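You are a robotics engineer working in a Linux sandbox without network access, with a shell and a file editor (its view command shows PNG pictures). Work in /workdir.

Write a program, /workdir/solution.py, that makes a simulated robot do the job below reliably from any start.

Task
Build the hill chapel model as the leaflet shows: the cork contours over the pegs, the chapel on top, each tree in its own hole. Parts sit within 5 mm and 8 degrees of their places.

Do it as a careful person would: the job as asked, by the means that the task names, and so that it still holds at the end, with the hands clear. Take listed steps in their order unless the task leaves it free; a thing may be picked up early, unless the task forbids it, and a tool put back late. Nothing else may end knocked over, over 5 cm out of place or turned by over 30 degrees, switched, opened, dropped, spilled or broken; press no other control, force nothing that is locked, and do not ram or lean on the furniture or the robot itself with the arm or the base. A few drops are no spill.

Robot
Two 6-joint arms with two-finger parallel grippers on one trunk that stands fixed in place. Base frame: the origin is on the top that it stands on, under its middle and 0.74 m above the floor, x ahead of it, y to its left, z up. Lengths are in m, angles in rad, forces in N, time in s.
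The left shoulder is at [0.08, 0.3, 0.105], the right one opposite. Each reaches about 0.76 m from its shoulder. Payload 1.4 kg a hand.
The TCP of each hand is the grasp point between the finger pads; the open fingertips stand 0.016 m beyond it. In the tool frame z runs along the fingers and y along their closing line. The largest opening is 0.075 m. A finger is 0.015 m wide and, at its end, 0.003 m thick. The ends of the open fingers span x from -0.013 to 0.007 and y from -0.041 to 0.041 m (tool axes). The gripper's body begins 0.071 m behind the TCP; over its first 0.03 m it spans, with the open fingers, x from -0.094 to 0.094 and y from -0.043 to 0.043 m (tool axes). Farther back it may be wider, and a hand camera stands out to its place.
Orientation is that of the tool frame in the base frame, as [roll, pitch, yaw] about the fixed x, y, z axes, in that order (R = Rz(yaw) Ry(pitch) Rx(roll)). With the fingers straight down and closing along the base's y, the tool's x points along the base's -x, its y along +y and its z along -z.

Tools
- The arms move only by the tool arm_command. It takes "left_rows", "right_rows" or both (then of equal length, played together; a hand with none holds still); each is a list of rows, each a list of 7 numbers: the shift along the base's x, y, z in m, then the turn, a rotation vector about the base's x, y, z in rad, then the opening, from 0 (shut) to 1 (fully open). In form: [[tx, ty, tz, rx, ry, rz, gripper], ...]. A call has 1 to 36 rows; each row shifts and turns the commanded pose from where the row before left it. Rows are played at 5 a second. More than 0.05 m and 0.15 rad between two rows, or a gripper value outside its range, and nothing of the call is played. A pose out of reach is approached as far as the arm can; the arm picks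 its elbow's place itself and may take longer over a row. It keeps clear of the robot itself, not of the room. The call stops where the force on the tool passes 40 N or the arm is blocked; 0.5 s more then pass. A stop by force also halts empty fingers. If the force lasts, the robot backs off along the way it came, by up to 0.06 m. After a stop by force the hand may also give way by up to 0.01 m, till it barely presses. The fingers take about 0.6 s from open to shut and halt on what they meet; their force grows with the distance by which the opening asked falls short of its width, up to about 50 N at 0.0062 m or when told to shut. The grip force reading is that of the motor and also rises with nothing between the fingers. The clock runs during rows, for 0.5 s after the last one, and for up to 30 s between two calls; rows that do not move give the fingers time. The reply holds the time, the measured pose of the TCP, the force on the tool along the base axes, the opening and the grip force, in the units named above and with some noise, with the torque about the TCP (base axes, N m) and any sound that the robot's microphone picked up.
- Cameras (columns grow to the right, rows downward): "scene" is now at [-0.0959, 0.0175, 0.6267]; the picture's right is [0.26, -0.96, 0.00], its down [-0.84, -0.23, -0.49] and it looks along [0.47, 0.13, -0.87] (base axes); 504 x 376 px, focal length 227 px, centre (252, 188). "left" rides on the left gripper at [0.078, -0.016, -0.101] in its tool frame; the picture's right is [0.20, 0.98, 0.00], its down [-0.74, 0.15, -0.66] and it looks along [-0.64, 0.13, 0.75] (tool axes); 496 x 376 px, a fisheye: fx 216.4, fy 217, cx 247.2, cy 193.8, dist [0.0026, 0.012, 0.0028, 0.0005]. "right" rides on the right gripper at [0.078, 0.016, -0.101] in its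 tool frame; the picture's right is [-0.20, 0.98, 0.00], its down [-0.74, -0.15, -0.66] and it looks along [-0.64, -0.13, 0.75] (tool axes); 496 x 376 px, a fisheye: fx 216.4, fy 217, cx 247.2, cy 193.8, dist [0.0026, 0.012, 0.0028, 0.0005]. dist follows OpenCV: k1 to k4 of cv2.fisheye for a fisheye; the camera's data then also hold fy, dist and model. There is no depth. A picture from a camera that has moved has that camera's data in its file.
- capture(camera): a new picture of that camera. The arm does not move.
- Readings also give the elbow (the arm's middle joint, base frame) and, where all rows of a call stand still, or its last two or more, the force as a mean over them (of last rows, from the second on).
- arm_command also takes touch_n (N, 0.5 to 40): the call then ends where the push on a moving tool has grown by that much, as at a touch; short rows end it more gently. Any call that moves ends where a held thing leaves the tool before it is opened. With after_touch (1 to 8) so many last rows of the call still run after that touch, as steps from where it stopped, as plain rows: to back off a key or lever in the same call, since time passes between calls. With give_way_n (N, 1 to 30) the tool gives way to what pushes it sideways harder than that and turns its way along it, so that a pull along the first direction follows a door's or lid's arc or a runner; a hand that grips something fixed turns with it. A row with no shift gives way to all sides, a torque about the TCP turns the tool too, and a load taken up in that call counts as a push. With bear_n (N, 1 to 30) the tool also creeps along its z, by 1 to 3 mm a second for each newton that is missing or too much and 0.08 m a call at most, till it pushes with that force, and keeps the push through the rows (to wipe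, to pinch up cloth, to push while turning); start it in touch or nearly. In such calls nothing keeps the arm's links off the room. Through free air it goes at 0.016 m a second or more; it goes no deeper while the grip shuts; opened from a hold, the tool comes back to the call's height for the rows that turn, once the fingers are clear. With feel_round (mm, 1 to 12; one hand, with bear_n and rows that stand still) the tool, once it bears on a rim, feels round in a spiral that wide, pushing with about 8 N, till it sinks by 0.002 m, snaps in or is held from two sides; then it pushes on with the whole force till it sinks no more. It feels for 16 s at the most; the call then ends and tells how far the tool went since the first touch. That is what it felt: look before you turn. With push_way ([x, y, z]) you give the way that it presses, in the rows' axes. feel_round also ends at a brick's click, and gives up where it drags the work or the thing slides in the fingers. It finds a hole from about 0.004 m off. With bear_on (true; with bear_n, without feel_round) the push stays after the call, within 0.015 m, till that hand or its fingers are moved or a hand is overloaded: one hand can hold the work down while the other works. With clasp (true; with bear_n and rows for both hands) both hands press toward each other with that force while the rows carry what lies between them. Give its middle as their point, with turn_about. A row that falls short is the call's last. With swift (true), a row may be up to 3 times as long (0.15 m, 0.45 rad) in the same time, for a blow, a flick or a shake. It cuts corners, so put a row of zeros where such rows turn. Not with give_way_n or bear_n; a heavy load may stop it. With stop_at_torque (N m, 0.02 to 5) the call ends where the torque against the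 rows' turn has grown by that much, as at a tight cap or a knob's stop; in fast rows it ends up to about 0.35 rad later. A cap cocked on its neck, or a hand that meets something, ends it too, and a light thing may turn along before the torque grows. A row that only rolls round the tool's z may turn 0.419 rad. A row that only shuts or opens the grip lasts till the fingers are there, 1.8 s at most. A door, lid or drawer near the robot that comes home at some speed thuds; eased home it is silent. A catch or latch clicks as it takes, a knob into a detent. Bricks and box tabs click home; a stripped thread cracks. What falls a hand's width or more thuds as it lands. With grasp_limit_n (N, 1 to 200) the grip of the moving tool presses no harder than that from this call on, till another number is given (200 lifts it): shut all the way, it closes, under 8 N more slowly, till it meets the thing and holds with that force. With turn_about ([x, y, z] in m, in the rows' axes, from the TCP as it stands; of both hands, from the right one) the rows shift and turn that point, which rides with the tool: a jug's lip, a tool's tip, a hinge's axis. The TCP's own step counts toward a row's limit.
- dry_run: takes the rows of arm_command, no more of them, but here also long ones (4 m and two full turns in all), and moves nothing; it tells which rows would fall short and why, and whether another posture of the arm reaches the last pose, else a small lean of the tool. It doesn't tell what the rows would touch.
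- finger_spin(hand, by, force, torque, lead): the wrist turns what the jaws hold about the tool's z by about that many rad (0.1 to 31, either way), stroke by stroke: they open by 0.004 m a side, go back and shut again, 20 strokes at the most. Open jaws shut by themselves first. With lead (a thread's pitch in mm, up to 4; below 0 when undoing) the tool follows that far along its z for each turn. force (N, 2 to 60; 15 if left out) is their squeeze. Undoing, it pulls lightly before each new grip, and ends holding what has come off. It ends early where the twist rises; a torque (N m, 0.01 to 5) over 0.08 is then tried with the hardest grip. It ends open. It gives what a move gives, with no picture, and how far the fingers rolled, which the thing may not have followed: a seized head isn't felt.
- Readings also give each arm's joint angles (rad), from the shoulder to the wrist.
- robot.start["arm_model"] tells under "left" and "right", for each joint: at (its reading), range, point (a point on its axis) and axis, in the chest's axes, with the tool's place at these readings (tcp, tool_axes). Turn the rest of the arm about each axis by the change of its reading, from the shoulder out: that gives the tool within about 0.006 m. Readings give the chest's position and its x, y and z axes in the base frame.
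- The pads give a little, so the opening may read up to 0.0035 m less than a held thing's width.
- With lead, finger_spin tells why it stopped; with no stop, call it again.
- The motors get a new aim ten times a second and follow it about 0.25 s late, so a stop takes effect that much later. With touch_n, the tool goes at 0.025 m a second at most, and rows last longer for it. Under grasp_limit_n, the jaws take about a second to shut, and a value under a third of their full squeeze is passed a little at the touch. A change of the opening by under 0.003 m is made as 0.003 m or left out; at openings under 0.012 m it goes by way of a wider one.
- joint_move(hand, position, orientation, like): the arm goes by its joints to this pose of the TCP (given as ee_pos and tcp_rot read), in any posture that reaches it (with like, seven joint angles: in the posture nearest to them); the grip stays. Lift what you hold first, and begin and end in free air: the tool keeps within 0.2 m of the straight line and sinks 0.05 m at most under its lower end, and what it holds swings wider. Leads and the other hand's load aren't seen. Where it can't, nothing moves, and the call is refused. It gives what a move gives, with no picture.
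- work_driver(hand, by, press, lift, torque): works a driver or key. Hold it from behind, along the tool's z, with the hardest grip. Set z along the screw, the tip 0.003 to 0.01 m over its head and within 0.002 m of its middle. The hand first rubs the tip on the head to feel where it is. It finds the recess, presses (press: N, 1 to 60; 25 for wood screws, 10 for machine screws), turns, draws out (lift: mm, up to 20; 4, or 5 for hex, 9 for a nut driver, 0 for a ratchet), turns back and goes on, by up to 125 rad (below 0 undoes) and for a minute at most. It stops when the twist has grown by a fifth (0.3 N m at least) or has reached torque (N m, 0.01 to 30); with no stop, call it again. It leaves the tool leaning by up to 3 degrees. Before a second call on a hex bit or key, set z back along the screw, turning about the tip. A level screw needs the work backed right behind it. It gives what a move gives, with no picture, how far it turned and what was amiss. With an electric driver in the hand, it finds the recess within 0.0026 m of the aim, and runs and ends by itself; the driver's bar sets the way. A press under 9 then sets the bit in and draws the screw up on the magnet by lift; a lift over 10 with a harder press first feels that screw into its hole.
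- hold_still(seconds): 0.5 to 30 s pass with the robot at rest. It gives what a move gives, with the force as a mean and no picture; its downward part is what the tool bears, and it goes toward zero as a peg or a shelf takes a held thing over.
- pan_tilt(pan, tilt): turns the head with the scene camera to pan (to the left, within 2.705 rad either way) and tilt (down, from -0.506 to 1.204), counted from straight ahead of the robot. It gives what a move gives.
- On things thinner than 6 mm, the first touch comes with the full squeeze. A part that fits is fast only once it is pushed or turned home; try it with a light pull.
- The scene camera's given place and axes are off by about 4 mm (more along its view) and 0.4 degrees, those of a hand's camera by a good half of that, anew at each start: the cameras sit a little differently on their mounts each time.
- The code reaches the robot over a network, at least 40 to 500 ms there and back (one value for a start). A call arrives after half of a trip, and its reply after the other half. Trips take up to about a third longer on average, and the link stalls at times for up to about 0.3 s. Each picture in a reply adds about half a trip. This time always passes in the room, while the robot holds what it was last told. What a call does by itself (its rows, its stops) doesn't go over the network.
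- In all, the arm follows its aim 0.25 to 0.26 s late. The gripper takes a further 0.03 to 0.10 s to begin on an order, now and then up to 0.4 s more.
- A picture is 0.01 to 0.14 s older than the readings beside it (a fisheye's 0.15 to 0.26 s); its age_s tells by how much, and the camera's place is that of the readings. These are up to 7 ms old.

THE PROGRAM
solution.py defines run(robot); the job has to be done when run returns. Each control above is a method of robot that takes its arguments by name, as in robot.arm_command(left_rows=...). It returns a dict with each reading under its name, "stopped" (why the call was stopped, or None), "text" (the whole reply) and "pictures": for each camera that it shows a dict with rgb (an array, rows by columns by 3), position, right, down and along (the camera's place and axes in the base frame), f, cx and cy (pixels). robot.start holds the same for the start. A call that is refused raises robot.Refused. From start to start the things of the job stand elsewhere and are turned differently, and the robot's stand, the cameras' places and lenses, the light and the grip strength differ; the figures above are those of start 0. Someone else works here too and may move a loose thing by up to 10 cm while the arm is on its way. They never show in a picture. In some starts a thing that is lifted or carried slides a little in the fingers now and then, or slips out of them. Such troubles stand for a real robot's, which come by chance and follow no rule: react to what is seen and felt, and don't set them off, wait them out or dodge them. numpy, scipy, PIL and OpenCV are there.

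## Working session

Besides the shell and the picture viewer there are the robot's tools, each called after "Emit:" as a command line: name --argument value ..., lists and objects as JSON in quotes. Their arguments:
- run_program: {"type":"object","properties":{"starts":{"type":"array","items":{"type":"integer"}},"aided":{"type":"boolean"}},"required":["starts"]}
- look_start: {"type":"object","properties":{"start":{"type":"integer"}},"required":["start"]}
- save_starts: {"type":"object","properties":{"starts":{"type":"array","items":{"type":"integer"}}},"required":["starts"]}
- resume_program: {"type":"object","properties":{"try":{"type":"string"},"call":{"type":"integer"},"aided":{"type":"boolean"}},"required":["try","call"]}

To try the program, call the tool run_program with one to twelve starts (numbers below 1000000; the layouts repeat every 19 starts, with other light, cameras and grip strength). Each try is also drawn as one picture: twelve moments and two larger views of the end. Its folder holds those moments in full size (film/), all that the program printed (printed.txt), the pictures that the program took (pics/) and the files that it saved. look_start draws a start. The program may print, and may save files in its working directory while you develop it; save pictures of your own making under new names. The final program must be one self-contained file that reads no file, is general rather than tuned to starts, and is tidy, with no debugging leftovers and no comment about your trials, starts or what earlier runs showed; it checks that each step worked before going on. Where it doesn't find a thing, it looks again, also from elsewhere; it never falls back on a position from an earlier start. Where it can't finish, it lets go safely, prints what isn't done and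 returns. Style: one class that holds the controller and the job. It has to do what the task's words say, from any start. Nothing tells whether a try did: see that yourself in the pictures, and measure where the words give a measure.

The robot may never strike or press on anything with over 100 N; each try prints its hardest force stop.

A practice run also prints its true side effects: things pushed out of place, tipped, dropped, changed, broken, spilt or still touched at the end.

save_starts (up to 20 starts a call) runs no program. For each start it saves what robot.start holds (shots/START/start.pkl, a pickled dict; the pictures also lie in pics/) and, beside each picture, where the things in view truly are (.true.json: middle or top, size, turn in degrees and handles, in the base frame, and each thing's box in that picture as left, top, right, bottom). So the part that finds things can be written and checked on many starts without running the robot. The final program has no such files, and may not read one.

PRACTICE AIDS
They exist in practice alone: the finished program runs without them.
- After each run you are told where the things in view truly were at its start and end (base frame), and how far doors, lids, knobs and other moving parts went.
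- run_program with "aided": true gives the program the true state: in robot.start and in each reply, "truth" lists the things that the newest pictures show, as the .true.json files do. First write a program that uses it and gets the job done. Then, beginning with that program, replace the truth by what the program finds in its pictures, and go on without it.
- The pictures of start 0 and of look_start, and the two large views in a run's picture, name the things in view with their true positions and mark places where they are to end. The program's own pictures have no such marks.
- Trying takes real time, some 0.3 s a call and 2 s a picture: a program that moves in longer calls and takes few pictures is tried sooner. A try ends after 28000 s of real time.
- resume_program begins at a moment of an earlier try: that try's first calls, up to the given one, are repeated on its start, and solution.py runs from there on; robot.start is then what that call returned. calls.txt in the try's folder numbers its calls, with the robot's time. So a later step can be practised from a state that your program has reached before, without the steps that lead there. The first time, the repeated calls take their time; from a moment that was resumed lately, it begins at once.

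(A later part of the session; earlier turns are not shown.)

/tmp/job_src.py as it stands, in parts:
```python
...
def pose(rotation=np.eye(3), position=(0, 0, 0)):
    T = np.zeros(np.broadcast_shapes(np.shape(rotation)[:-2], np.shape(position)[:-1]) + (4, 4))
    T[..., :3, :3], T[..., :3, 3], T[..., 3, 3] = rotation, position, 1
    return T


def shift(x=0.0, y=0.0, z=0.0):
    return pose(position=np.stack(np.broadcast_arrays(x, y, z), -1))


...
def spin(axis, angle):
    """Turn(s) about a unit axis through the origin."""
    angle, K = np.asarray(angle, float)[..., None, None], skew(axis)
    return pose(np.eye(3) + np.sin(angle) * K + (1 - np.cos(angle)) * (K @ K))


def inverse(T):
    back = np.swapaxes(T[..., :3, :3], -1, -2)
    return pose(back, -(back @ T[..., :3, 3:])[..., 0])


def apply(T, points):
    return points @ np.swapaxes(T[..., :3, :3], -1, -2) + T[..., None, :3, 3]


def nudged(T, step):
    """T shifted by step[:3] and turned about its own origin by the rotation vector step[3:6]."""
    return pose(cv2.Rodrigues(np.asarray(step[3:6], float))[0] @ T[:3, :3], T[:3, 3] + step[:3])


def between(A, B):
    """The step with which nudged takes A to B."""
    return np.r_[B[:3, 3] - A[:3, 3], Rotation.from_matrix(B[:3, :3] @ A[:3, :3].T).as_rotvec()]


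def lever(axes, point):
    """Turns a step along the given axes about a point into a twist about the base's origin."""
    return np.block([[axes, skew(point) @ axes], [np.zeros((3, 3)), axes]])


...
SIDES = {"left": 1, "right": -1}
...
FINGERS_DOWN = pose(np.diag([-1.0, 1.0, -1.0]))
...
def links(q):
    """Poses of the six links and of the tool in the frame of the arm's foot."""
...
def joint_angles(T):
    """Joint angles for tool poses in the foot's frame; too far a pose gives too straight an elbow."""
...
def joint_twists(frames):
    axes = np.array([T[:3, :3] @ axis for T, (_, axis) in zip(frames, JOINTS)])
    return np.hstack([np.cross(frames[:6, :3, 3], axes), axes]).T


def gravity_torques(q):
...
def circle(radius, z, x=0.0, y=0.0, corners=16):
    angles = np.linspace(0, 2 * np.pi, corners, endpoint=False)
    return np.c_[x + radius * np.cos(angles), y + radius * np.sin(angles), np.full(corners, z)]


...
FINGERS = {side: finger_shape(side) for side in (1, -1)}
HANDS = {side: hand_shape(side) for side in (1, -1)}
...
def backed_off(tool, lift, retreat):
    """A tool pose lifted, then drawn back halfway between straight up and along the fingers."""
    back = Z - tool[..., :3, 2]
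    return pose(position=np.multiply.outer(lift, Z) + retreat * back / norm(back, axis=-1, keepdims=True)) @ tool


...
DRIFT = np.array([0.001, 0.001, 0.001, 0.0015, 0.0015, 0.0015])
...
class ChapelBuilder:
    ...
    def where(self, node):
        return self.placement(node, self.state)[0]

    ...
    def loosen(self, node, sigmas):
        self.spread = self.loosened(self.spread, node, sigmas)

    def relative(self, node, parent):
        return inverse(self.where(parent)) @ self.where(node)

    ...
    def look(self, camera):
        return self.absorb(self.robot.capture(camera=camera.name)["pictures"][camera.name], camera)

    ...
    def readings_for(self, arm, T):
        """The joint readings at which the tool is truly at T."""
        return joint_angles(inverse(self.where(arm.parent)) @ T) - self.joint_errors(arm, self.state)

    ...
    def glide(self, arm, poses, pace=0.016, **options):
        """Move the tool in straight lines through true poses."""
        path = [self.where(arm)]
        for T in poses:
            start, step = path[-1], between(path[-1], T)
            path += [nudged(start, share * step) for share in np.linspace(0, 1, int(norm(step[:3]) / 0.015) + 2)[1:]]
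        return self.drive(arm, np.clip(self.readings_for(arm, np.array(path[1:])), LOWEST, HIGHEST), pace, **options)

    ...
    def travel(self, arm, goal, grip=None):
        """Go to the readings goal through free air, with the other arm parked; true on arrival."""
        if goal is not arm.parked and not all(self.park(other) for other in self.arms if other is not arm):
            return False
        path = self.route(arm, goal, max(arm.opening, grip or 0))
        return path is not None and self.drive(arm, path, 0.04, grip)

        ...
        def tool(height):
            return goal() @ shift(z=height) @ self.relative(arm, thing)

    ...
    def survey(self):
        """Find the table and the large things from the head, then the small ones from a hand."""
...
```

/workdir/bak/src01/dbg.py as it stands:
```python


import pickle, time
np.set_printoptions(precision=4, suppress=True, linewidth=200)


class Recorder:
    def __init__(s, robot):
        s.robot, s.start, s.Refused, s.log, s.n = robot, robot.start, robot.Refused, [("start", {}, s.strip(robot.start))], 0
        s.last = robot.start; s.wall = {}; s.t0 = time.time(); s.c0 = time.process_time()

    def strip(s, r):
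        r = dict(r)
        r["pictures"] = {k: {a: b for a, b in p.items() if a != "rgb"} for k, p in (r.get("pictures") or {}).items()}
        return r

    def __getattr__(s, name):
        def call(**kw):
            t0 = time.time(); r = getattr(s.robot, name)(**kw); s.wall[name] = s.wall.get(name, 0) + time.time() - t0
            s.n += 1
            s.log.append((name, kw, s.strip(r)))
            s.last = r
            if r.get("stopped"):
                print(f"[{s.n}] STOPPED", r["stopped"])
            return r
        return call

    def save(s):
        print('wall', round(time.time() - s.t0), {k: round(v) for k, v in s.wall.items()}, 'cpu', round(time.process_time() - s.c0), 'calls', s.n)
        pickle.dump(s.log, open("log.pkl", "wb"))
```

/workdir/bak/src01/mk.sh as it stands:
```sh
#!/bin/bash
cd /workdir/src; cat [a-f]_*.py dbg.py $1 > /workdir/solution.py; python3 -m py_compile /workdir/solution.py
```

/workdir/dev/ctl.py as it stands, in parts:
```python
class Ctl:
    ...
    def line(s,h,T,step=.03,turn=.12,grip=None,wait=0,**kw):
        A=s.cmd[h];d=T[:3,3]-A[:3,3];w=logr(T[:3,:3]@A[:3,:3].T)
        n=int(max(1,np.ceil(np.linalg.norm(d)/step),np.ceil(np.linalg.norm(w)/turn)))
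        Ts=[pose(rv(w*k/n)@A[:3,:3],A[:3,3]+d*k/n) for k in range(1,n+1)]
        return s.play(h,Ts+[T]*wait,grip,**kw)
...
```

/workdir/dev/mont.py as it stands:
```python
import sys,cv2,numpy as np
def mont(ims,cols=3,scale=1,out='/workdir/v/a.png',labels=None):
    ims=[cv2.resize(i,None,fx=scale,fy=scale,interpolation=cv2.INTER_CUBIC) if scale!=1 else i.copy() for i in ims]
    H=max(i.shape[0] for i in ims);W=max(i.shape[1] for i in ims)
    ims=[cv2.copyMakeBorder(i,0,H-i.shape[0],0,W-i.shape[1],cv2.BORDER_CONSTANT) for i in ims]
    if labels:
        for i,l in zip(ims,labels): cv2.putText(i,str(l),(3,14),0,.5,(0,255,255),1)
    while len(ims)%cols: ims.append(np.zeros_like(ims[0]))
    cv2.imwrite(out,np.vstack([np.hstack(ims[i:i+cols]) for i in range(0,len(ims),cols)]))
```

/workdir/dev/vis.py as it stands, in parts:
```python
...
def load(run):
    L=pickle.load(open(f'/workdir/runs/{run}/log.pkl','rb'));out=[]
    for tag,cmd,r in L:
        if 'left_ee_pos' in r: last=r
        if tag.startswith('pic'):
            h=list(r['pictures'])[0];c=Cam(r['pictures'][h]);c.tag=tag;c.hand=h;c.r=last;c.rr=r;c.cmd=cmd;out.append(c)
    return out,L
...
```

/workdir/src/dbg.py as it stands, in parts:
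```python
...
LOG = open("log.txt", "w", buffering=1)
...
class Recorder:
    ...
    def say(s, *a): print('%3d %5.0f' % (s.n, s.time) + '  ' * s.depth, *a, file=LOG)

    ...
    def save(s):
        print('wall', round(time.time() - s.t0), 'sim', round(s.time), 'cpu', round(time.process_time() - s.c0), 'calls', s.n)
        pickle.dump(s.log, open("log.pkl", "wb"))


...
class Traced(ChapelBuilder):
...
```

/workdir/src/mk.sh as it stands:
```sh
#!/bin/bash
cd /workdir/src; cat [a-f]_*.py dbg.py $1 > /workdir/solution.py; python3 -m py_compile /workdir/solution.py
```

```bash
cd /workdir/runs; tail -n +21 011_start0/log.txt | grep -v "^left_\|^right_\|^chest\|^head\|^time" | cut -c1-330
```

```text
 10    29 travel left True [-6.63 27.73 74.09 66.19  1.72 -3.18] err [-6.26  3.32  3.94 -4.46  1.19  0.22]
 11    29 look 0.87
 12    31 glide 0.8 -0.4 4.0 -0.1 -0.4 -0.2 F [ 1. -1.  1.] open 0.0
 13    32 down dt 1.3 dp [ 0.1 -0.1 -2.3] F [ 1.3 -1.   4.8] M [ 0.03  0.02 -0.06] c-q 
 14    34 down dt 1.3 dp [ 0.1 -0.1 -2.5] F [ 3.2 -0.9  7.5] M [ 0.04  0.07 -0.01] c-q 
 15    35 down dt 1.3 dp [ 0.1 -0.2 -2.7] F [ 3.8 -1.4  9.6] M [ 0.    0.08 -0.07] c-q 
 16    36 down dt 1.4 dp [ 0.2  0.  -2.9] F [ 2.2 -0.7 11.9] M [ 0.04  0.06 -0.04] c-q 
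 17    38 down dt 1.3 dp [ 0.2  0.1 -3.1] F [ 1.1 -1.8 13. ] M [0.01 0.08 0.01] c-q 
 18    39 down dt 1.3 dp [ 0.1  0.1 -3.3] F [ 0.6 -0.2 14.9] M [0.01 0.09 0.02] c-q 
 19    41 up dt 1.5 dp [-2.5  0.5 -2. ] F [-5.7  0.  -0.2] M [-0.02 -0.03  0.01] c-q 
 19    41 J [ 0.   -0.38 -0.26 -0.01  0.    0.  ]
 21    43 K dt 1.1 dp [-2.6  0.6 -2.8] F [-3.6  0.2  6.8] M [ 0.03 -0.06 -0.03] c-q [ 8.7  38.32 29.81 -0.04  5.17 -2.15]
 23    45 K dt 1.1 dp [-2.9  0.6 -3.3] F [ 1.5 -1.3 14.5] M [ 0.04 -0.01 -0.02] c-q [ 7.1  62.15 43.71  4.95  7.54 -2.25]
 25    48 K dt 1.1 dp [-2.8  0.3 -3.2] F [-1.4 -0.7 12.9] M [-0.02 -0.02 -0.03] c-q [  4.44  60.74  46.28 -10.02   7.26  -0.62]
 26    50 glide -3.5 0.2 -2.8 -0.1 0.3 -0.1 F [-0. -0. -2.] open 0.0
 27    51 glide -1.9 0.7 0.9 -0.1 0.3 -0.0 F [1. 0. 1.] open 0.0
 28    53 bear dt 1.9 dp [-3.1  0.3 -2.5] F [ 1.9 -0.8  9.3] M [-0.05  0.07 -0.03] c-q 
 28    53 time: 52.9
left joints allow a turn about the tool's z of: [2.094, -2.094]
 29    54 after dt 1.0 dp [-3.2  0.3 -2.5] F [ 1.9 -1.2  8.7] M [-0.06  0.09 -0.03] c-q 
 30    55 lift dt 1.5 dp [-6.8  0.7  8.1] F [-4.3  0.9 -2.5] M [-0.04 -0.04 -0.04] c-q 
 31    57 back dt 1.3 dp [-2.5  0.6  7. ] F [1.  0.2 1.9] M [-0.01  0.01 -0.03] c-q 
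 32    59 STOPPED stopped in row 4 (left hand): the force on the tool changed by as much as was asked; the commanded pose now lies on the row's line, as far along as the tool got
 32    59 touch dt 2.1 dp [-8.6  0.1 -1.2] F [-3.5  1.5  0.3] M [-0.01  0.02 -0.01] c-q 
 32    59 time: 58.8
left joints allow a turn about the tool's z of: [2.094, -2.094]
stopped in row 4 (left hand): the force on the tool changed by as much as was asked; the commanded pose now lies on the row's line, as far along as the tool got
 33    60 after dt 1.1 dp [-6.8  0.1 -1.8] F [-5.5  1.3 -0.6] M [-0.02 -0.02 -0.05] c-q 
 34    61 lift dt 1.5 dp [-7.   0.8 21.3] F [-1.4  1.1 -3.3] M [-0.02 -0.01 -0.01] c-q 
 35    63 back dt 1.3 dp [-2.6 -0.4 20.2] F [2.1 0.3 1.8] M [-0.03  0.04 -0.06] c-q 
 36    63 left hand would fall short: row 2 (row 2: joint 4 at its end (1 is at the shoulder); short by 0.9 m and 0.0 rad; no clear posture reaches the last pose from here)
 37    67 travel left True [ -0.51 -17.19  64.18  85.95   0.     0.  ] err [-12.59  -0.79  16.77  -7.33  11.47  -7.45]
 38    72 travel right True [56.64 41.56 58.79 39.55 -0.   -0.  ] err [-5.36 19.48  1.68 -0.27  2.61 13.6 ]
 39    72 look 0.77 nave 39/95
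 40    75 glide 0.1 -0.2 4.8 0.7 -0.5 -0.0 F [3. 5. 2.] open 0.0
 41    76 down dt 1.3 dp [ 0.6  1.4 -0.5] F [1.3 3.1 2.3] M [-0.08  0.03 -0.05] c-q 
 42    78 down dt 1.3 dp [ 1.8  2.1 -0.6] F [3.1 4.1 4.1] M [-0.17  0.   -0.07] c-q 
 43    79 down dt 1.3 dp [ 2.9  3.7 -0.9] F [0.7 3.5 4.9] M [-0.12  0.01 -0.04] c-q 
 44    80 down dt 1.3 dp [ 3.2  5.2 -1.5] F [1.4 2.5 4.8] M [-0.15  0.   -0.03] c-q 
 45    81 down dt 1.2 dp [ 4.3  7.2 -1.5] F [1.  2.4 6.6] M [-0.14  0.05 -0.05] c-q 
 46    83 down dt 1.4 dp [ 5.6  8.6 -1.9] F [0.8 1.6 6.8] M [-0.12  0.04 -0.08] c-q 
 47    84 up dt 1.4 dp [ 0.9  2.  -0.1] F [-1.5 -2.8 -1.2] M [ 0.03 -0.06  0.  ] c-q 
 47    84 J [ 0.   -0.56 -0.39 -0.14  0.01  0.  ]
 49    87 K dt 1.1 dp [-0.7  1.7 -2.6] F [-1.2 -3.   3.7] M [ 0.08 -0.05  0.03] c-q [  2.94  46.47  13.5  104.73  -3.84  -0.34]
 51    92 K dt 1.1 dp [-0.1 -0.9 -5.2] F [-0.1  0.4 10. ] M [ 0.01 -0.07 -0.02] c-q [ -1.65  76.26  43.24 161.16 -11.24  -4.68]
 53    94 K dt 1.1 dp [-1.   1.8 -4. ] F [-0.3 -1.1 12. ] M [-0.1   0.04 -0.03] c-q [ 2.69 75.82 44.69 61.89 -9.89 -2.72]
 54    97 glide 0.8 -1.7 -2.2 0.0 -0.0 -0.2 F [-2. -1. -1.] open 0.0
 55    98 glide -1.4 -0.0 1.9 -0.1 0.4 0.3 F [-0.  1.  3.] open 0.0
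 56   100 bear dt 1.9 dp [ 2.4  5.1 -1.4] F [1.4 4.1 7.7] M [-0.16  0.05 -0.07] c-q 
 56   100 time: 100.0
right joints allow a turn about the tool's z of: [2.094, -2.094]
 57   101 after dt 1.1 dp [ 1.4  5.8 -1.6] F [0.5 0.7 5.4] M [-0.14  0.07 -0.04] c-q 
 58   103 lift dt 1.5 dp [-3.9 -2.9 -0.3] F [-2.7 -3.6 -2. ] M [ 0.05 -0.06  0.01] c-q 
 59   104 back dt 1.3 dp [-2.4  0.4  0.7] F [1.2 0.7 0.3] M [-0.04  0.    0.05] c-q 
 60   106 STOPPED stopped in row 3 (right hand): the force on the tool changed by as much as was asked; the commanded pose now lies on the row's line, as far along as the tool got
 60   106 touch dt 1.9 dp [ 2.   6.3 -0.3] F [1.2 0.9 1.3] M [-0.08  0.   -0.02] c-q 
 60   106 time: 105.8
right joints allow a turn about the tool's z of: [2.094, -2.094]
stopped in row 3 (right hand): the force on the tool changed by as much as was asked; the commanded pose now lies on the row's line, as far along as the tool got
 61   107 after dt 1.1 dp [ 2.1  6.3 -0.3] F [-0.1 -1.3 -0.3] M [ 0.06 -0.02 -0.02] c-q 
 62   108 lift dt 1.5 dp [-0.6  2.4 14.3] F [ 0.7 -1.1 -2.2] M [ 0.02 -0.03  0.01] c-q 
 63   110 back dt 1.3 dp [ 1.  5. 15.] F [3.1 3.4 1.7] M [-0.02  0.01  0.04] c-q 
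 64   110 right hand would fall short: row 2 (row 2: the arm is stretched; short by 0.893 m and 0.0 rad; no clear posture reaches the last pose from here)
```

```bash
cd /workdir/src; cat > x3.py <<'E'


def run(robot):
    R = Recorder(robot)
    np.set_printoptions(precision=1)
    try:
        b = Traced(R); b.survey(); arm = b.arms[0]
        for tilt, roll, grip in ((60, 0, 0), (75, 0, 0), (50, 0, 0), (65, 90, 0), (65, -90, 0), (75, -90, 0), (60, -112, 0), (60, -60, 0), (60, 60, 0), (65, -90, .03)):
            P = np.array([0.455, 0.325, 0.03])
            O = spin(Z, 0.08) @ spin(Y, -np.radians(tilt)) @ FINGERS_DOWN @ spin(Z, np.radians(roll))
            C = np.vstack([apply(O, HANDS[1].corners)] + [apply(O @ shift(y=s * grip / 2), FINGERS[s].corners) for s in FINGERS]); low = C[C[:, 2].argmin()]
            T = shift(*(P - low)) @ O
            if not b.travel(arm, b.readings_for(arm, backed_off(T, 0.02, 0)), grip): continue
            b.look(arm.camera)
            for depth in (0.012, 0.024, 0.036):
                b.glide(arm, [backed_off(T, -depth, 0)], 0.006, free=False)
                if between(T, b.where(arm))[2] > -depth + 0.008: break
            b.loosen(arm, 3 * DRIFT); b.look(arm.camera)
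            U = b.relative(arm, b.board)
            R.say('RESULT', tilt, roll, grip, 'model low', low * 1e3, 'up in tool', U[2, :3].round(3).tolist(), 'tcp height %.1f' % ((U[2, 3] - .03) * 1e3), 'lowest of hand pieces', np.array([apply(U, p.rings.reshape(-1, 3))[:, 2].min() - .03 for p in HANDS[1].pieces]) * 1e3,
                  'fingers', np.array([apply(U @ shift(y=s * grip / 2), FINGERS[s].corners)[:, 2].min() - .03 for s in FINGERS]) * 1e3)
            b.glide(arm, [backed_off(T, 0.05, 0)], free=False)
    except Exception:
        traceback.print_exc(file=LOG); print(traceback.format_exc()[-400:])
    finally:
        R.save()
E
./mk.sh x3.py
```

```text
(no output)
```

Emit:
run_program --starts '[0]' --aided true

```text
start 0: the program ran to its end; ended at 135 s after 66 calls; force stops 0; side effects: none; picture: runs/012_start0/film.png
truly, at the start (base frame, m): hill model baseboard middle [0.408, 0.264, 0.046], turned 41.0 degrees; largest cork contour middle [0.561, 0.481, 0.005], turned 46.0 degrees; large cork contour middle [0.155, 0.138, 0.005], turned 42.0 degrees; medium cork contour middle [0.255, -0.006, 0.005], turned 34.0 degrees; small cork contour middle [0.644, 0.345, 0.005], turned 53.0 degrees; smallest cork contour middle [0.308, -0.129, 0.005], turned 34.0 degrees; model chapel nave middle [0.481, 0.061, 0.022], turned 44.0 degrees; model chapel tower middle [0.572, 0.124, 0.033], turned 53.0 degrees; model chapel spire middle [0.632, 0.188, 0.025], turned 21.0 degrees; model spruce middle [0.418, 0.086, 0.036], turned 45.0 degrees; model spruce middle [0.484, 0.152, 0.036], turned 45.0 degrees; model spruce middle [0.518, 0.185, 0.036], turned 45.0 degrees; model birch middle [0.451, 0.119, 0.029], turned 45.0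 degrees; model birch middle [0.551, 0.219, 0.029], turned 45.0 degrees; hill chapel leaflet middle [0.293, 0.569, 0.133], turned 31.0 degrees
truly, at the end (base frame, m): hill model baseboard middle [0.409, 0.265, 0.046], turned 41.0 degrees; largest cork contour middle [0.561, 0.481, 0.005], turned 46.0 degrees; large cork contour middle [0.155, 0.138, 0.005], turned 42.0 degrees; medium cork contour middle [0.255, -0.006, 0.005], turned 34.0 degrees; small cork contour middle [0.644, 0.345, 0.005], turned 53.0 degrees; smallest cork contour middle [0.308, -0.129, 0.005], turned 34.0 degrees; model chapel nave middle [0.481, 0.061, 0.022], turned 44.0 degrees; model chapel tower middle [0.572, 0.124, 0.033], turned 53.0 degrees; model chapel spire middle [0.632, 0.188, 0.025], turned 21.0 degrees; model spruce middle [0.418, 0.086, 0.036], turned 45.0 degrees; model spruce middle [0.484, 0.152, 0.036], turned 45.0 degrees; model spruce middle [0.518, 0.185, 0.036], turned 45.0 degrees; model birch middle [0.451, 0.119, 0.029], turned 45.0 degrees; model birch middle [0.551, 0.219, 0.029], turned 45.0 degrees; hill chapel leaflet middle [0.293, 0.569, 0.133], turned 31.0 degrees
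wall 149 sim 135 cpu 15 calls 66
```

```bash
cd /workdir/runs; grep -B2 "RESULT\|STOP\|False" 012_start0/log.txt | grep -v "look\|^--"| cut -c1-250
```

```text
 13    32 glide -0.9 -0.4 15.0 0.1 -0.0 -0.0 F [-2. -0. 13.] open 0.0
 14    32 RESULT 60 0 0 model low [-133.1  -43.8  -43.8] up in tool [-0.867, 0.002, -0.499] tcp height 35.5 lowest of hand pieces [58.4 92.3 -8.5 25. ] fingers [22.3 22.3]
 18    40 glide 1.4 -0.2 8.7 0.2 -0.6 0.0 F [-2. -0.  5.] open 0.0
 19    40 RESULT 75 0 0 model low [-117.1  -42.5  -77.5] up in tool [-0.968, 0.003, -0.249] tcp height 73.2 lowest of hand pieces [ 80.3 105.8  -5.6  25.1] fingers [63.4 63.4]
 24    50 glide -0.8 2.4 12.9 -0.1 0.1 0.1 F [-1.  0. 11.] open 0.0
 25    50 RESULT 50 0 0 model low [-138.6  -44.2  -19.5] up in tool [-0.766, -0.002, -0.643] tcp height 9.6 lowest of hand pieces [42.  80.  -9.8 24.3] fingers [-5.3 -5.3]
 29    60 glide 9.7 -1.0 27.9 -0.6 -5.0 0.0 F [1. 0. 5.] open 0.0
 30    60 RESULT 65 90 0 model low [-76.7   1.9 -21.8] up in tool [-0.016, 0.94, -0.34] tcp height 38.3 lowest of hand pieces [ 9.6 38.5 38.2 46.1] fingers [32.8 30. ]
 36    76 glide 4.9 -0.9 16.2 0.2 -2.8 -0.3 F [-3. -1.  6.] open 0.0
 37    76 RESULT 65 -90 0 model low [-75.5 -14.1 -21.8] up in tool [-0.002, -0.928, -0.373] tcp height 14.9 lowest of hand pieces [-10.9  18.9  49.6  57.9] fingers [6.2 8.9]
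 42    85 glide 2.4 -0.1 18.4 0.5 -3.4 -0.3 F [-5. -1.  6.] open 0.0
 43    85 RESULT 75 -90 0 model low [-70.5 -13.7 -34.7] up in tool [-0.003, -0.98, -0.197] tcp height 29.2 lowest of hand pieces [-10.   13.6  46.8  51.2] fingers [13.1 26. ]
 48    95 glide 2.9 0.2 11.6 1.6 -2.3 -0.7 F [-0. -1.  4.] open 0.0
 49    95 RESULT 60 -112 0 model low [-98.8  60.  -42.2] up in tool [0.307, -0.834, -0.459] tcp height 30.2 lowest of hand pieces [-14.5  21.5  95.3  80.5] fingers [11.5 21.6]
 53   105 glide 5.4 -6.5 12.7 -0.9 -2.6 -1.7 F [-3. -1.  6.] open 0.0
 54   105 RESULT 60 -60 0 model low [ 11.4  -2.8 -12.8] up in tool [-0.429, -0.778, -0.459] tcp height 13.1 lowest of hand pieces [-3.3 34.4 10.9 32.1] fingers [0.9 3.2]
 59   119 glide 4.8 2.3 14.7 0.8 -1.7 0.7 F [-0. -0.  6.] open 0.0
 60   119 RESULT 60 60 0 model low [-129.5   65.2  -22.6] up in tool [-0.429, 0.77, -0.472] tcp height 14.1 lowest of hand pieces [ -1.1  37.  -11.5  10. ] fingers [4.  1.8]
 64   132 glide 4.6 -0.5 12.8 0.3 -3.1 -0.4 F [-0. -1.  5.] open 29.8
 65   132 RESULT 65 -90 0.03 model low [  7.4  -5.4 -23. ] up in tool [-0.001, -0.93, -0.367] tcp height 23.8 lowest of hand pieces [-2.6 27.  58.  66. ] fingers [ 1.3 31.9]
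```

```bash
cd /workdir/src; cat > t7.py <<'E'
from tools import *
for run in sys.argv[1:]:
  L=pickle.load(open(f'/workdir/runs/{run}/log.pkl','rb'))
  for h in SIDES:
    foot=shift(.06,.3*SIDES[h]);tool=lambda r:pose(Rotation.from_euler('xyz',r[h+'_tcp_rot']).as_matrix(),r[h+'_ee_pos'])
    C=tool(L[0][2]);D=[];q0=joint_angles(inverse(foot)@C)
    for name,kw,r in L[1:]:
        if r.get('stopped'): break
        if h+'_rows' not in kw: continue
        cs=[joint_angles(inverse(foot)@C)]
        for w in kw[h+'_rows']: C=nudged(C,np.array(w));cs.append(joint_angles(inverse(foot)@C))
        cs=np.array(cs);q=joint_angles(inverse(foot)@tool(r));c=cs[-1];last=cs[-1]-cs[max(-4,-len(cs))]
        s=np.sign(last)*(abs(last)>.004)*(abs(q-q0)>.002)*(np.sign(q-q0)==np.sign(last))
        D.append(np.c_[c-q,s,gravity_torques(q),abs(q-q0),q]);q0=q
    D=np.array(D)
    if len(D)<30: continue
    print(run,h)
    for j in range(6):
        d,s,g,mv,q=D[D[:,j,1]!=0,j].T;out=''
        for A in (np.c_[s,s*0+1],np.c_[s,s*0+1,s*abs(g),g,s*(mv>.05)]):
            k=np.linalg.lstsq(A,d,rcond=1e-4)[0];e=A@k-d;out+='  %s rms %.1f med %.1f'%((k*1e3).round(1),e.std()*1e3,np.median(abs(e))*1e3)
        print('  j%d n=%d g %.1f..%.1f'%(j+1,len(d),g.min(),g.max()),out)
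E
python3 t7.py 010_start0 010_start2 010_start3
```

```text
010_start0 left
  j1 n=27 g 0.0..0.0   [ 3.6 -1.6] rms 3.4 med 2.5  [ 3.7 -1.6  0.   0.  -0.5] rms 3.4 med 2.6
  j2 n=43 g -12.6..-1.2   [ 9.9 -0.9] rms 7.3 med 4.5  [ 0.  -2.9  1.6 -0.1 -0.6] rms 5.2 med 3.6
  j3 n=51 g -5.5..-3.7   [10.1 -1.1] rms 9.9 med 5.3  [-21.7 -18.3   5.5  -3.3   4.3] rms 9.6 med 5.2
  j4 n=51 g -1.0..-0.1   [ 7.5 -3.2] rms 7.3 med 3.7  [ 4.1 -5.4  6.6 -4.7  1. ] rms 7.1 med 3.5
  j5 n=21 g -0.1..0.1   [6.5 1.1] rms 2.3 med 2.1  [6.3 1.2 0.2 4.5 0.3] rms 2.3 med 1.9
  j6 n=36 g -0.0..0.0   [ 5.5 -1.3] rms 3.9 med 3.0  [   2.3   -0.4 3667.3 1920.4    4.7] rms 3.5 med 2.9
010_start2 left
  j1 n=22 g 0.0..0.0   [3.3 0.3] rms 3.3 med 2.4  [2.8 0.4 0.  0.  1.8] rms 3.2 med 2.4
  j2 n=42 g -13.2..-1.1   [11.6  1.8] rms 7.5 med 4.8  [ 3.4  0.6  1.4  0.  -2.5] rms 5.9 med 4.8
  j3 n=52 g -5.8..-3.6   [ 9.5 -6.1] rms 9.9 med 5.3  [10.7 41.   0.1  9.  -1.5] rms 9.2 med 5.1
  j4 n=53 g -1.0..-0.0   [8.3 1.8] rms 6.1 med 3.8  [13.2  6.1 -9.   9.  -1.1] rms 5.3 med 3.6
  j5 n=26 g -0.1..0.1   [5.8 0.8] rms 4.2 med 2.6  [ 3.1  1.1 63.4 -6.1 -0.7] rms 3.9 med 2.8
  j6 n=28 g -0.0..0.0   [4.  1.7] rms 3.4 med 2.2  [   2.8    1.7 2676.1 1804.6    0.7] rms 3.2 med 2.4
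010_start2 right
  j1 n=9 g 0.0..0.0   [4.6 1.1] rms 3.0 med 2.0  [ 5.5  2.1  0.   0.  -5.7] rms 2.6 med 0.7
  j2 n=20 g -12.2..-1.1   [12.8  1.2] rms 7.6 med 4.5  [13.3  0.6 -0.  -0.1 -1.2] rms 7.5 med 4.1
  j3 n=30 g -6.0..-3.7   [11.6  1.3] rms 10.2 med 6.8  [-51.6  -4.4  10.7  -1.    5.9] rms 9.2 med 4.5
  j4 n=32 g -1.0..-0.8   [ 9.1 -4. ] rms 7.7 med 3.9  [ 43.2  26.4 -35.1  32.2  -4.5] rms 7.4 med 4.5
  j5 n=14 g -0.0..0.1   [ 4.4 -0.1] rms 2.5 med 1.8  [  2.8   0.4  23.7 -26.    5.5] rms 1.6 med 0.8
  j6 n=12 g -0.0..0.0   [ 5.8 -0.6] rms 2.3 med 2.0  [    6.7     0.6 -2170.7 -6207.3     4.4] rms 0.9 med 0.8
010_start3 left
  j1 n=20 g 0.0..0.0   [4.9 1.2] rms 3.3 med 1.6  [4.5 1.2 0.  0.  1.6] rms 3.2 med 1.8
  j2 n=30 g -12.1..-1.0   [10.6 -0.6] rms 6.2 med 2.6  [-1.4 -0.   1.9  0.3  0.2] rms 4.2 med 2.3
  j3 n=30 g -5.5..-3.7   [10.8 -3.5] rms 5.4 med 4.0  [50.8 16.  -8.2  3.6  3. ] rms 4.8 med 3.7
  j4 n=32 g -1.0..-0.1   [ 7.5 -0.8] rms 5.1 med 3.6  [  9.2  -4.7  -6.3 -13.   -0. ] rms 4.6 med 2.6
  j5 n=11 g -0.1..0.2   [5.2 2. ] rms 2.5 med 1.6  [ 4.4  1.9 11.5 -3.5 -0.3] rms 2.4 med 1.3
  j6 n=28 g -0.0..0.0   [5.8 0.2] rms 3.1 med 2.0  [    5.9     0.8  -680.5 -1333.6     1.1] rms 2.7 med 1.7
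```

```bash
cd /workdir/src; cat > t7.py <<'E'
from tools import *
def data(run,h):
    L=pickle.load(open(f'/workdir/runs/{run}/log.pkl','rb'))
    foot=shift(.06,.3*SIDES[h]);tool=lambda r:pose(Rotation.from_euler('xyz',r[h+'_tcp_rot']).as_matrix(),r[h+'_ee_pos'])
    C=C0=tool(L[0][2]);D=[];q0=joint_angles(inverse(foot)@C)
    for n,(name,kw,r) in enumerate(L):
        if r.get('stopped'): break
        if h+'_rows' not in kw: continue
        cs=[joint_angles(inverse(foot)@C)]
        for w in kw[h+'_rows']: C=nudged(C,np.array(w));cs.append(joint_angles(inverse(foot)@C))
        cs=np.array(cs);q=joint_angles(inverse(foot)@tool(r));c=cs[-1];last=cs[-1]-cs[max(-4,-len(cs))]
        s=np.sign(last)*(abs(last)>.004)*(abs(q-q0)>.002)*(np.sign(q-q0)==np.sign(last))
        fr=links(q);J=lever(np.eye(3),-fr[-1][:3,3])@joint_twists(fr);Ji=np.linalg.inv(J);Ji[:,3:]=Ji[:,3:]@fr[-1][:3,:3]
        v=(cs[-2]-cs[-3])/.2 if len(cs)>2 else 0*c
        D.append(Record(n=n,d=c-q,s=s,g=gravity_torques(q),mv=q-q0,q=q,Ji=Ji,v=v));q0=q
    return D,C0
if __name__=='__main__':
 for run in sys.argv[1:]:
  for h in SIDES:
    D,C0=data(run,h)
    if len(D)<30: continue
    A=[];y=[];jj=[]
    for x in D:
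        for j in np.flatnonzero(x.s):
            e=np.eye(6)[j];A.append(np.r_[x.Ji[j],e*x.s[j],e*x.s[j]*abs(x.g[j]),e*x.g[j],e,e*x.v[j]]);y.append(x.d[j]);jj.append(j)
    A,y,jj=map(np.array,(A,y,jj));sig=np.r_[[.004]*3,[.015]*3,[.01]*6,[.002]*6,[.002]*6,[.003]*6,[.05]*6];w=np.ones(len(y))
    for _ in range(6):
        k=np.linalg.solve(A.T@(A*w[:,None])/.003**2+np.diag(sig**-2.),A.T@(w*y)/.003**2);e=A@k-y;w=1/(1+(e/.004)**2)
    np.set_printoptions(precision=1)
    print(run,h,'cmd0',(C0[:3,3]-k[:3])*1e3,np.degrees(between(FINGERS_DOWN,C0@nudged(np.eye(4),np.r_[0,0,0,-k[3:6]]))[3:]),'\n  f0',k[6:12]*1e3,'f1',k[12:18]*1e3,'g',k[18:24]*1e3,'b',k[24:30]*1e3,'v',k[30:]*1e3,'\n  rms',np.array([e[jj==j].std() for j in range(6)])*1e3,'med',np.array([np.median(abs(e[jj==j])) for j in range(6)])*1e3)
E
python3 t7.py 010_start0 010_start2 010_start3
```

```text
010_start0 left cmd0 [395.3 296.5 120.8] [-0.3  0.8  0.1] 
  f0 [ 3.3 -1.1  4.5  6.4  5.9  6.2] f1 [ 0.   1.5  0.5 -0.1  0.2  0. ] g [ 0.   0.2 -0.4  0.1  0.3  0. ] b [ 1.7 -2.9 -0.1 -4.5  0.3 -0.3] v [ 22.9  27.   12.6   1.7   3.7 -13.5] 
  rms [3.  3.9 9.  7.2 2.5 3.9] med [2.  2.1 4.7 2.8 1.7 2.8]
010_start2 left cmd0 [396.9 294.5 122.1] [-0.6  0.3 -0.2] 
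  f0 [3.3 1.6 3.3 8.1 5.7 4.3] f1 [ 0.   1.3  0.9 -0.6  0.2  0. ] g [0.  0.4 2.  1.1 0.1 0. ] b [-1.3  3.6 -0.3  4.8  0.7  2.2] v [-41.5  23.4  10.9   4.8  19.1  -3.1] 
  rms [2.8 5.4 8.9 5.8 4.  3.4] med [2.1 3.7 3.9 3.8 2.1 2.1]
010_start2 right cmd0 [ 397.6 -295.4  125. ] [ 0.3  0.9 -0. ] 
  f0 [4.  3.5 0.3 8.5 5.4 6.8] f1 [ 0.   1.1  2.2  0.4  0.  -0. ] g [ 0.  -0.   0.9  0.3 -0.4 -0. ] b [ 1.1  0.4 -0.3 -0.4 -1.9  0.1] v [ 40.5  11.3  -2.3   1.5 -25.2 -32. ] 
  rms [2.7 8.1 9.8 7.5 2.3 2.1] med [1.6 3.  5.3 4.  2.  1.9]
010_start3 left cmd0 [395.9 294.7 126.3] [-0.4  0.6 -0.1] 
  f0 [4.7 2.  9.9 9.4 6.1 6.5] f1 [ 0.   1.3 -0.1 -0.   0.1 -0. ] g [ 0.   0.4  0.3 -0.6  0.2 -0. ] b [-1.2  1.1 -0.4 -3.1  1.5  0.4] v [-10.8   8.4  -1.7 -10.1  -6.5 -22. ] 
  rms [2.9 4.5 4.2 4.1 2.4 3.2] med [1.3 1.9 1.8 2.6 2.1 2. ]
```

```bash
cd /workdir/src; cat > t8.py <<'E'
from t7 import *
ims=[]
for run,h in (('010_start0','left'),('010_start2','left'),('010_start2','right')):
    D,_=data(run,h)
    for j in (0,1,2,3):
        im=np.full((260,400,3),255,np.uint8);cv2.line(im,(0,130),(400,130),(200,200,200));qs=np.array([x.q[j] for x in D])
        for x in D:
            f=np.array([.004,.0015+.00135*abs(x.g[1]),.004+.0012*abs(x.g[2]),.0075])[j]
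            if x.s[j]: cv2.circle(im,(int(10+380*(x.q[j]-qs.min())/np.ptp(qs)),int(130-4000*(x.d[j]-x.s[j]*f))),3 if abs(x.mv[j])<.05 else 5,(0,0,255) if x.s[j]>0 else (255,0,0),1)
        cv2.putText(im,'j%d %.2f..%.2f'%(j+1,qs.min(),qs.max()),(5,15),0,.5,(0,0,0));cv2.rectangle(im,(0,0),(399,259),(0,0,0));ims.append(im)
mont(ims,4,1,'/workdir/v/c09.png')
E
python3 t8.py
```

```text
(no output)
```

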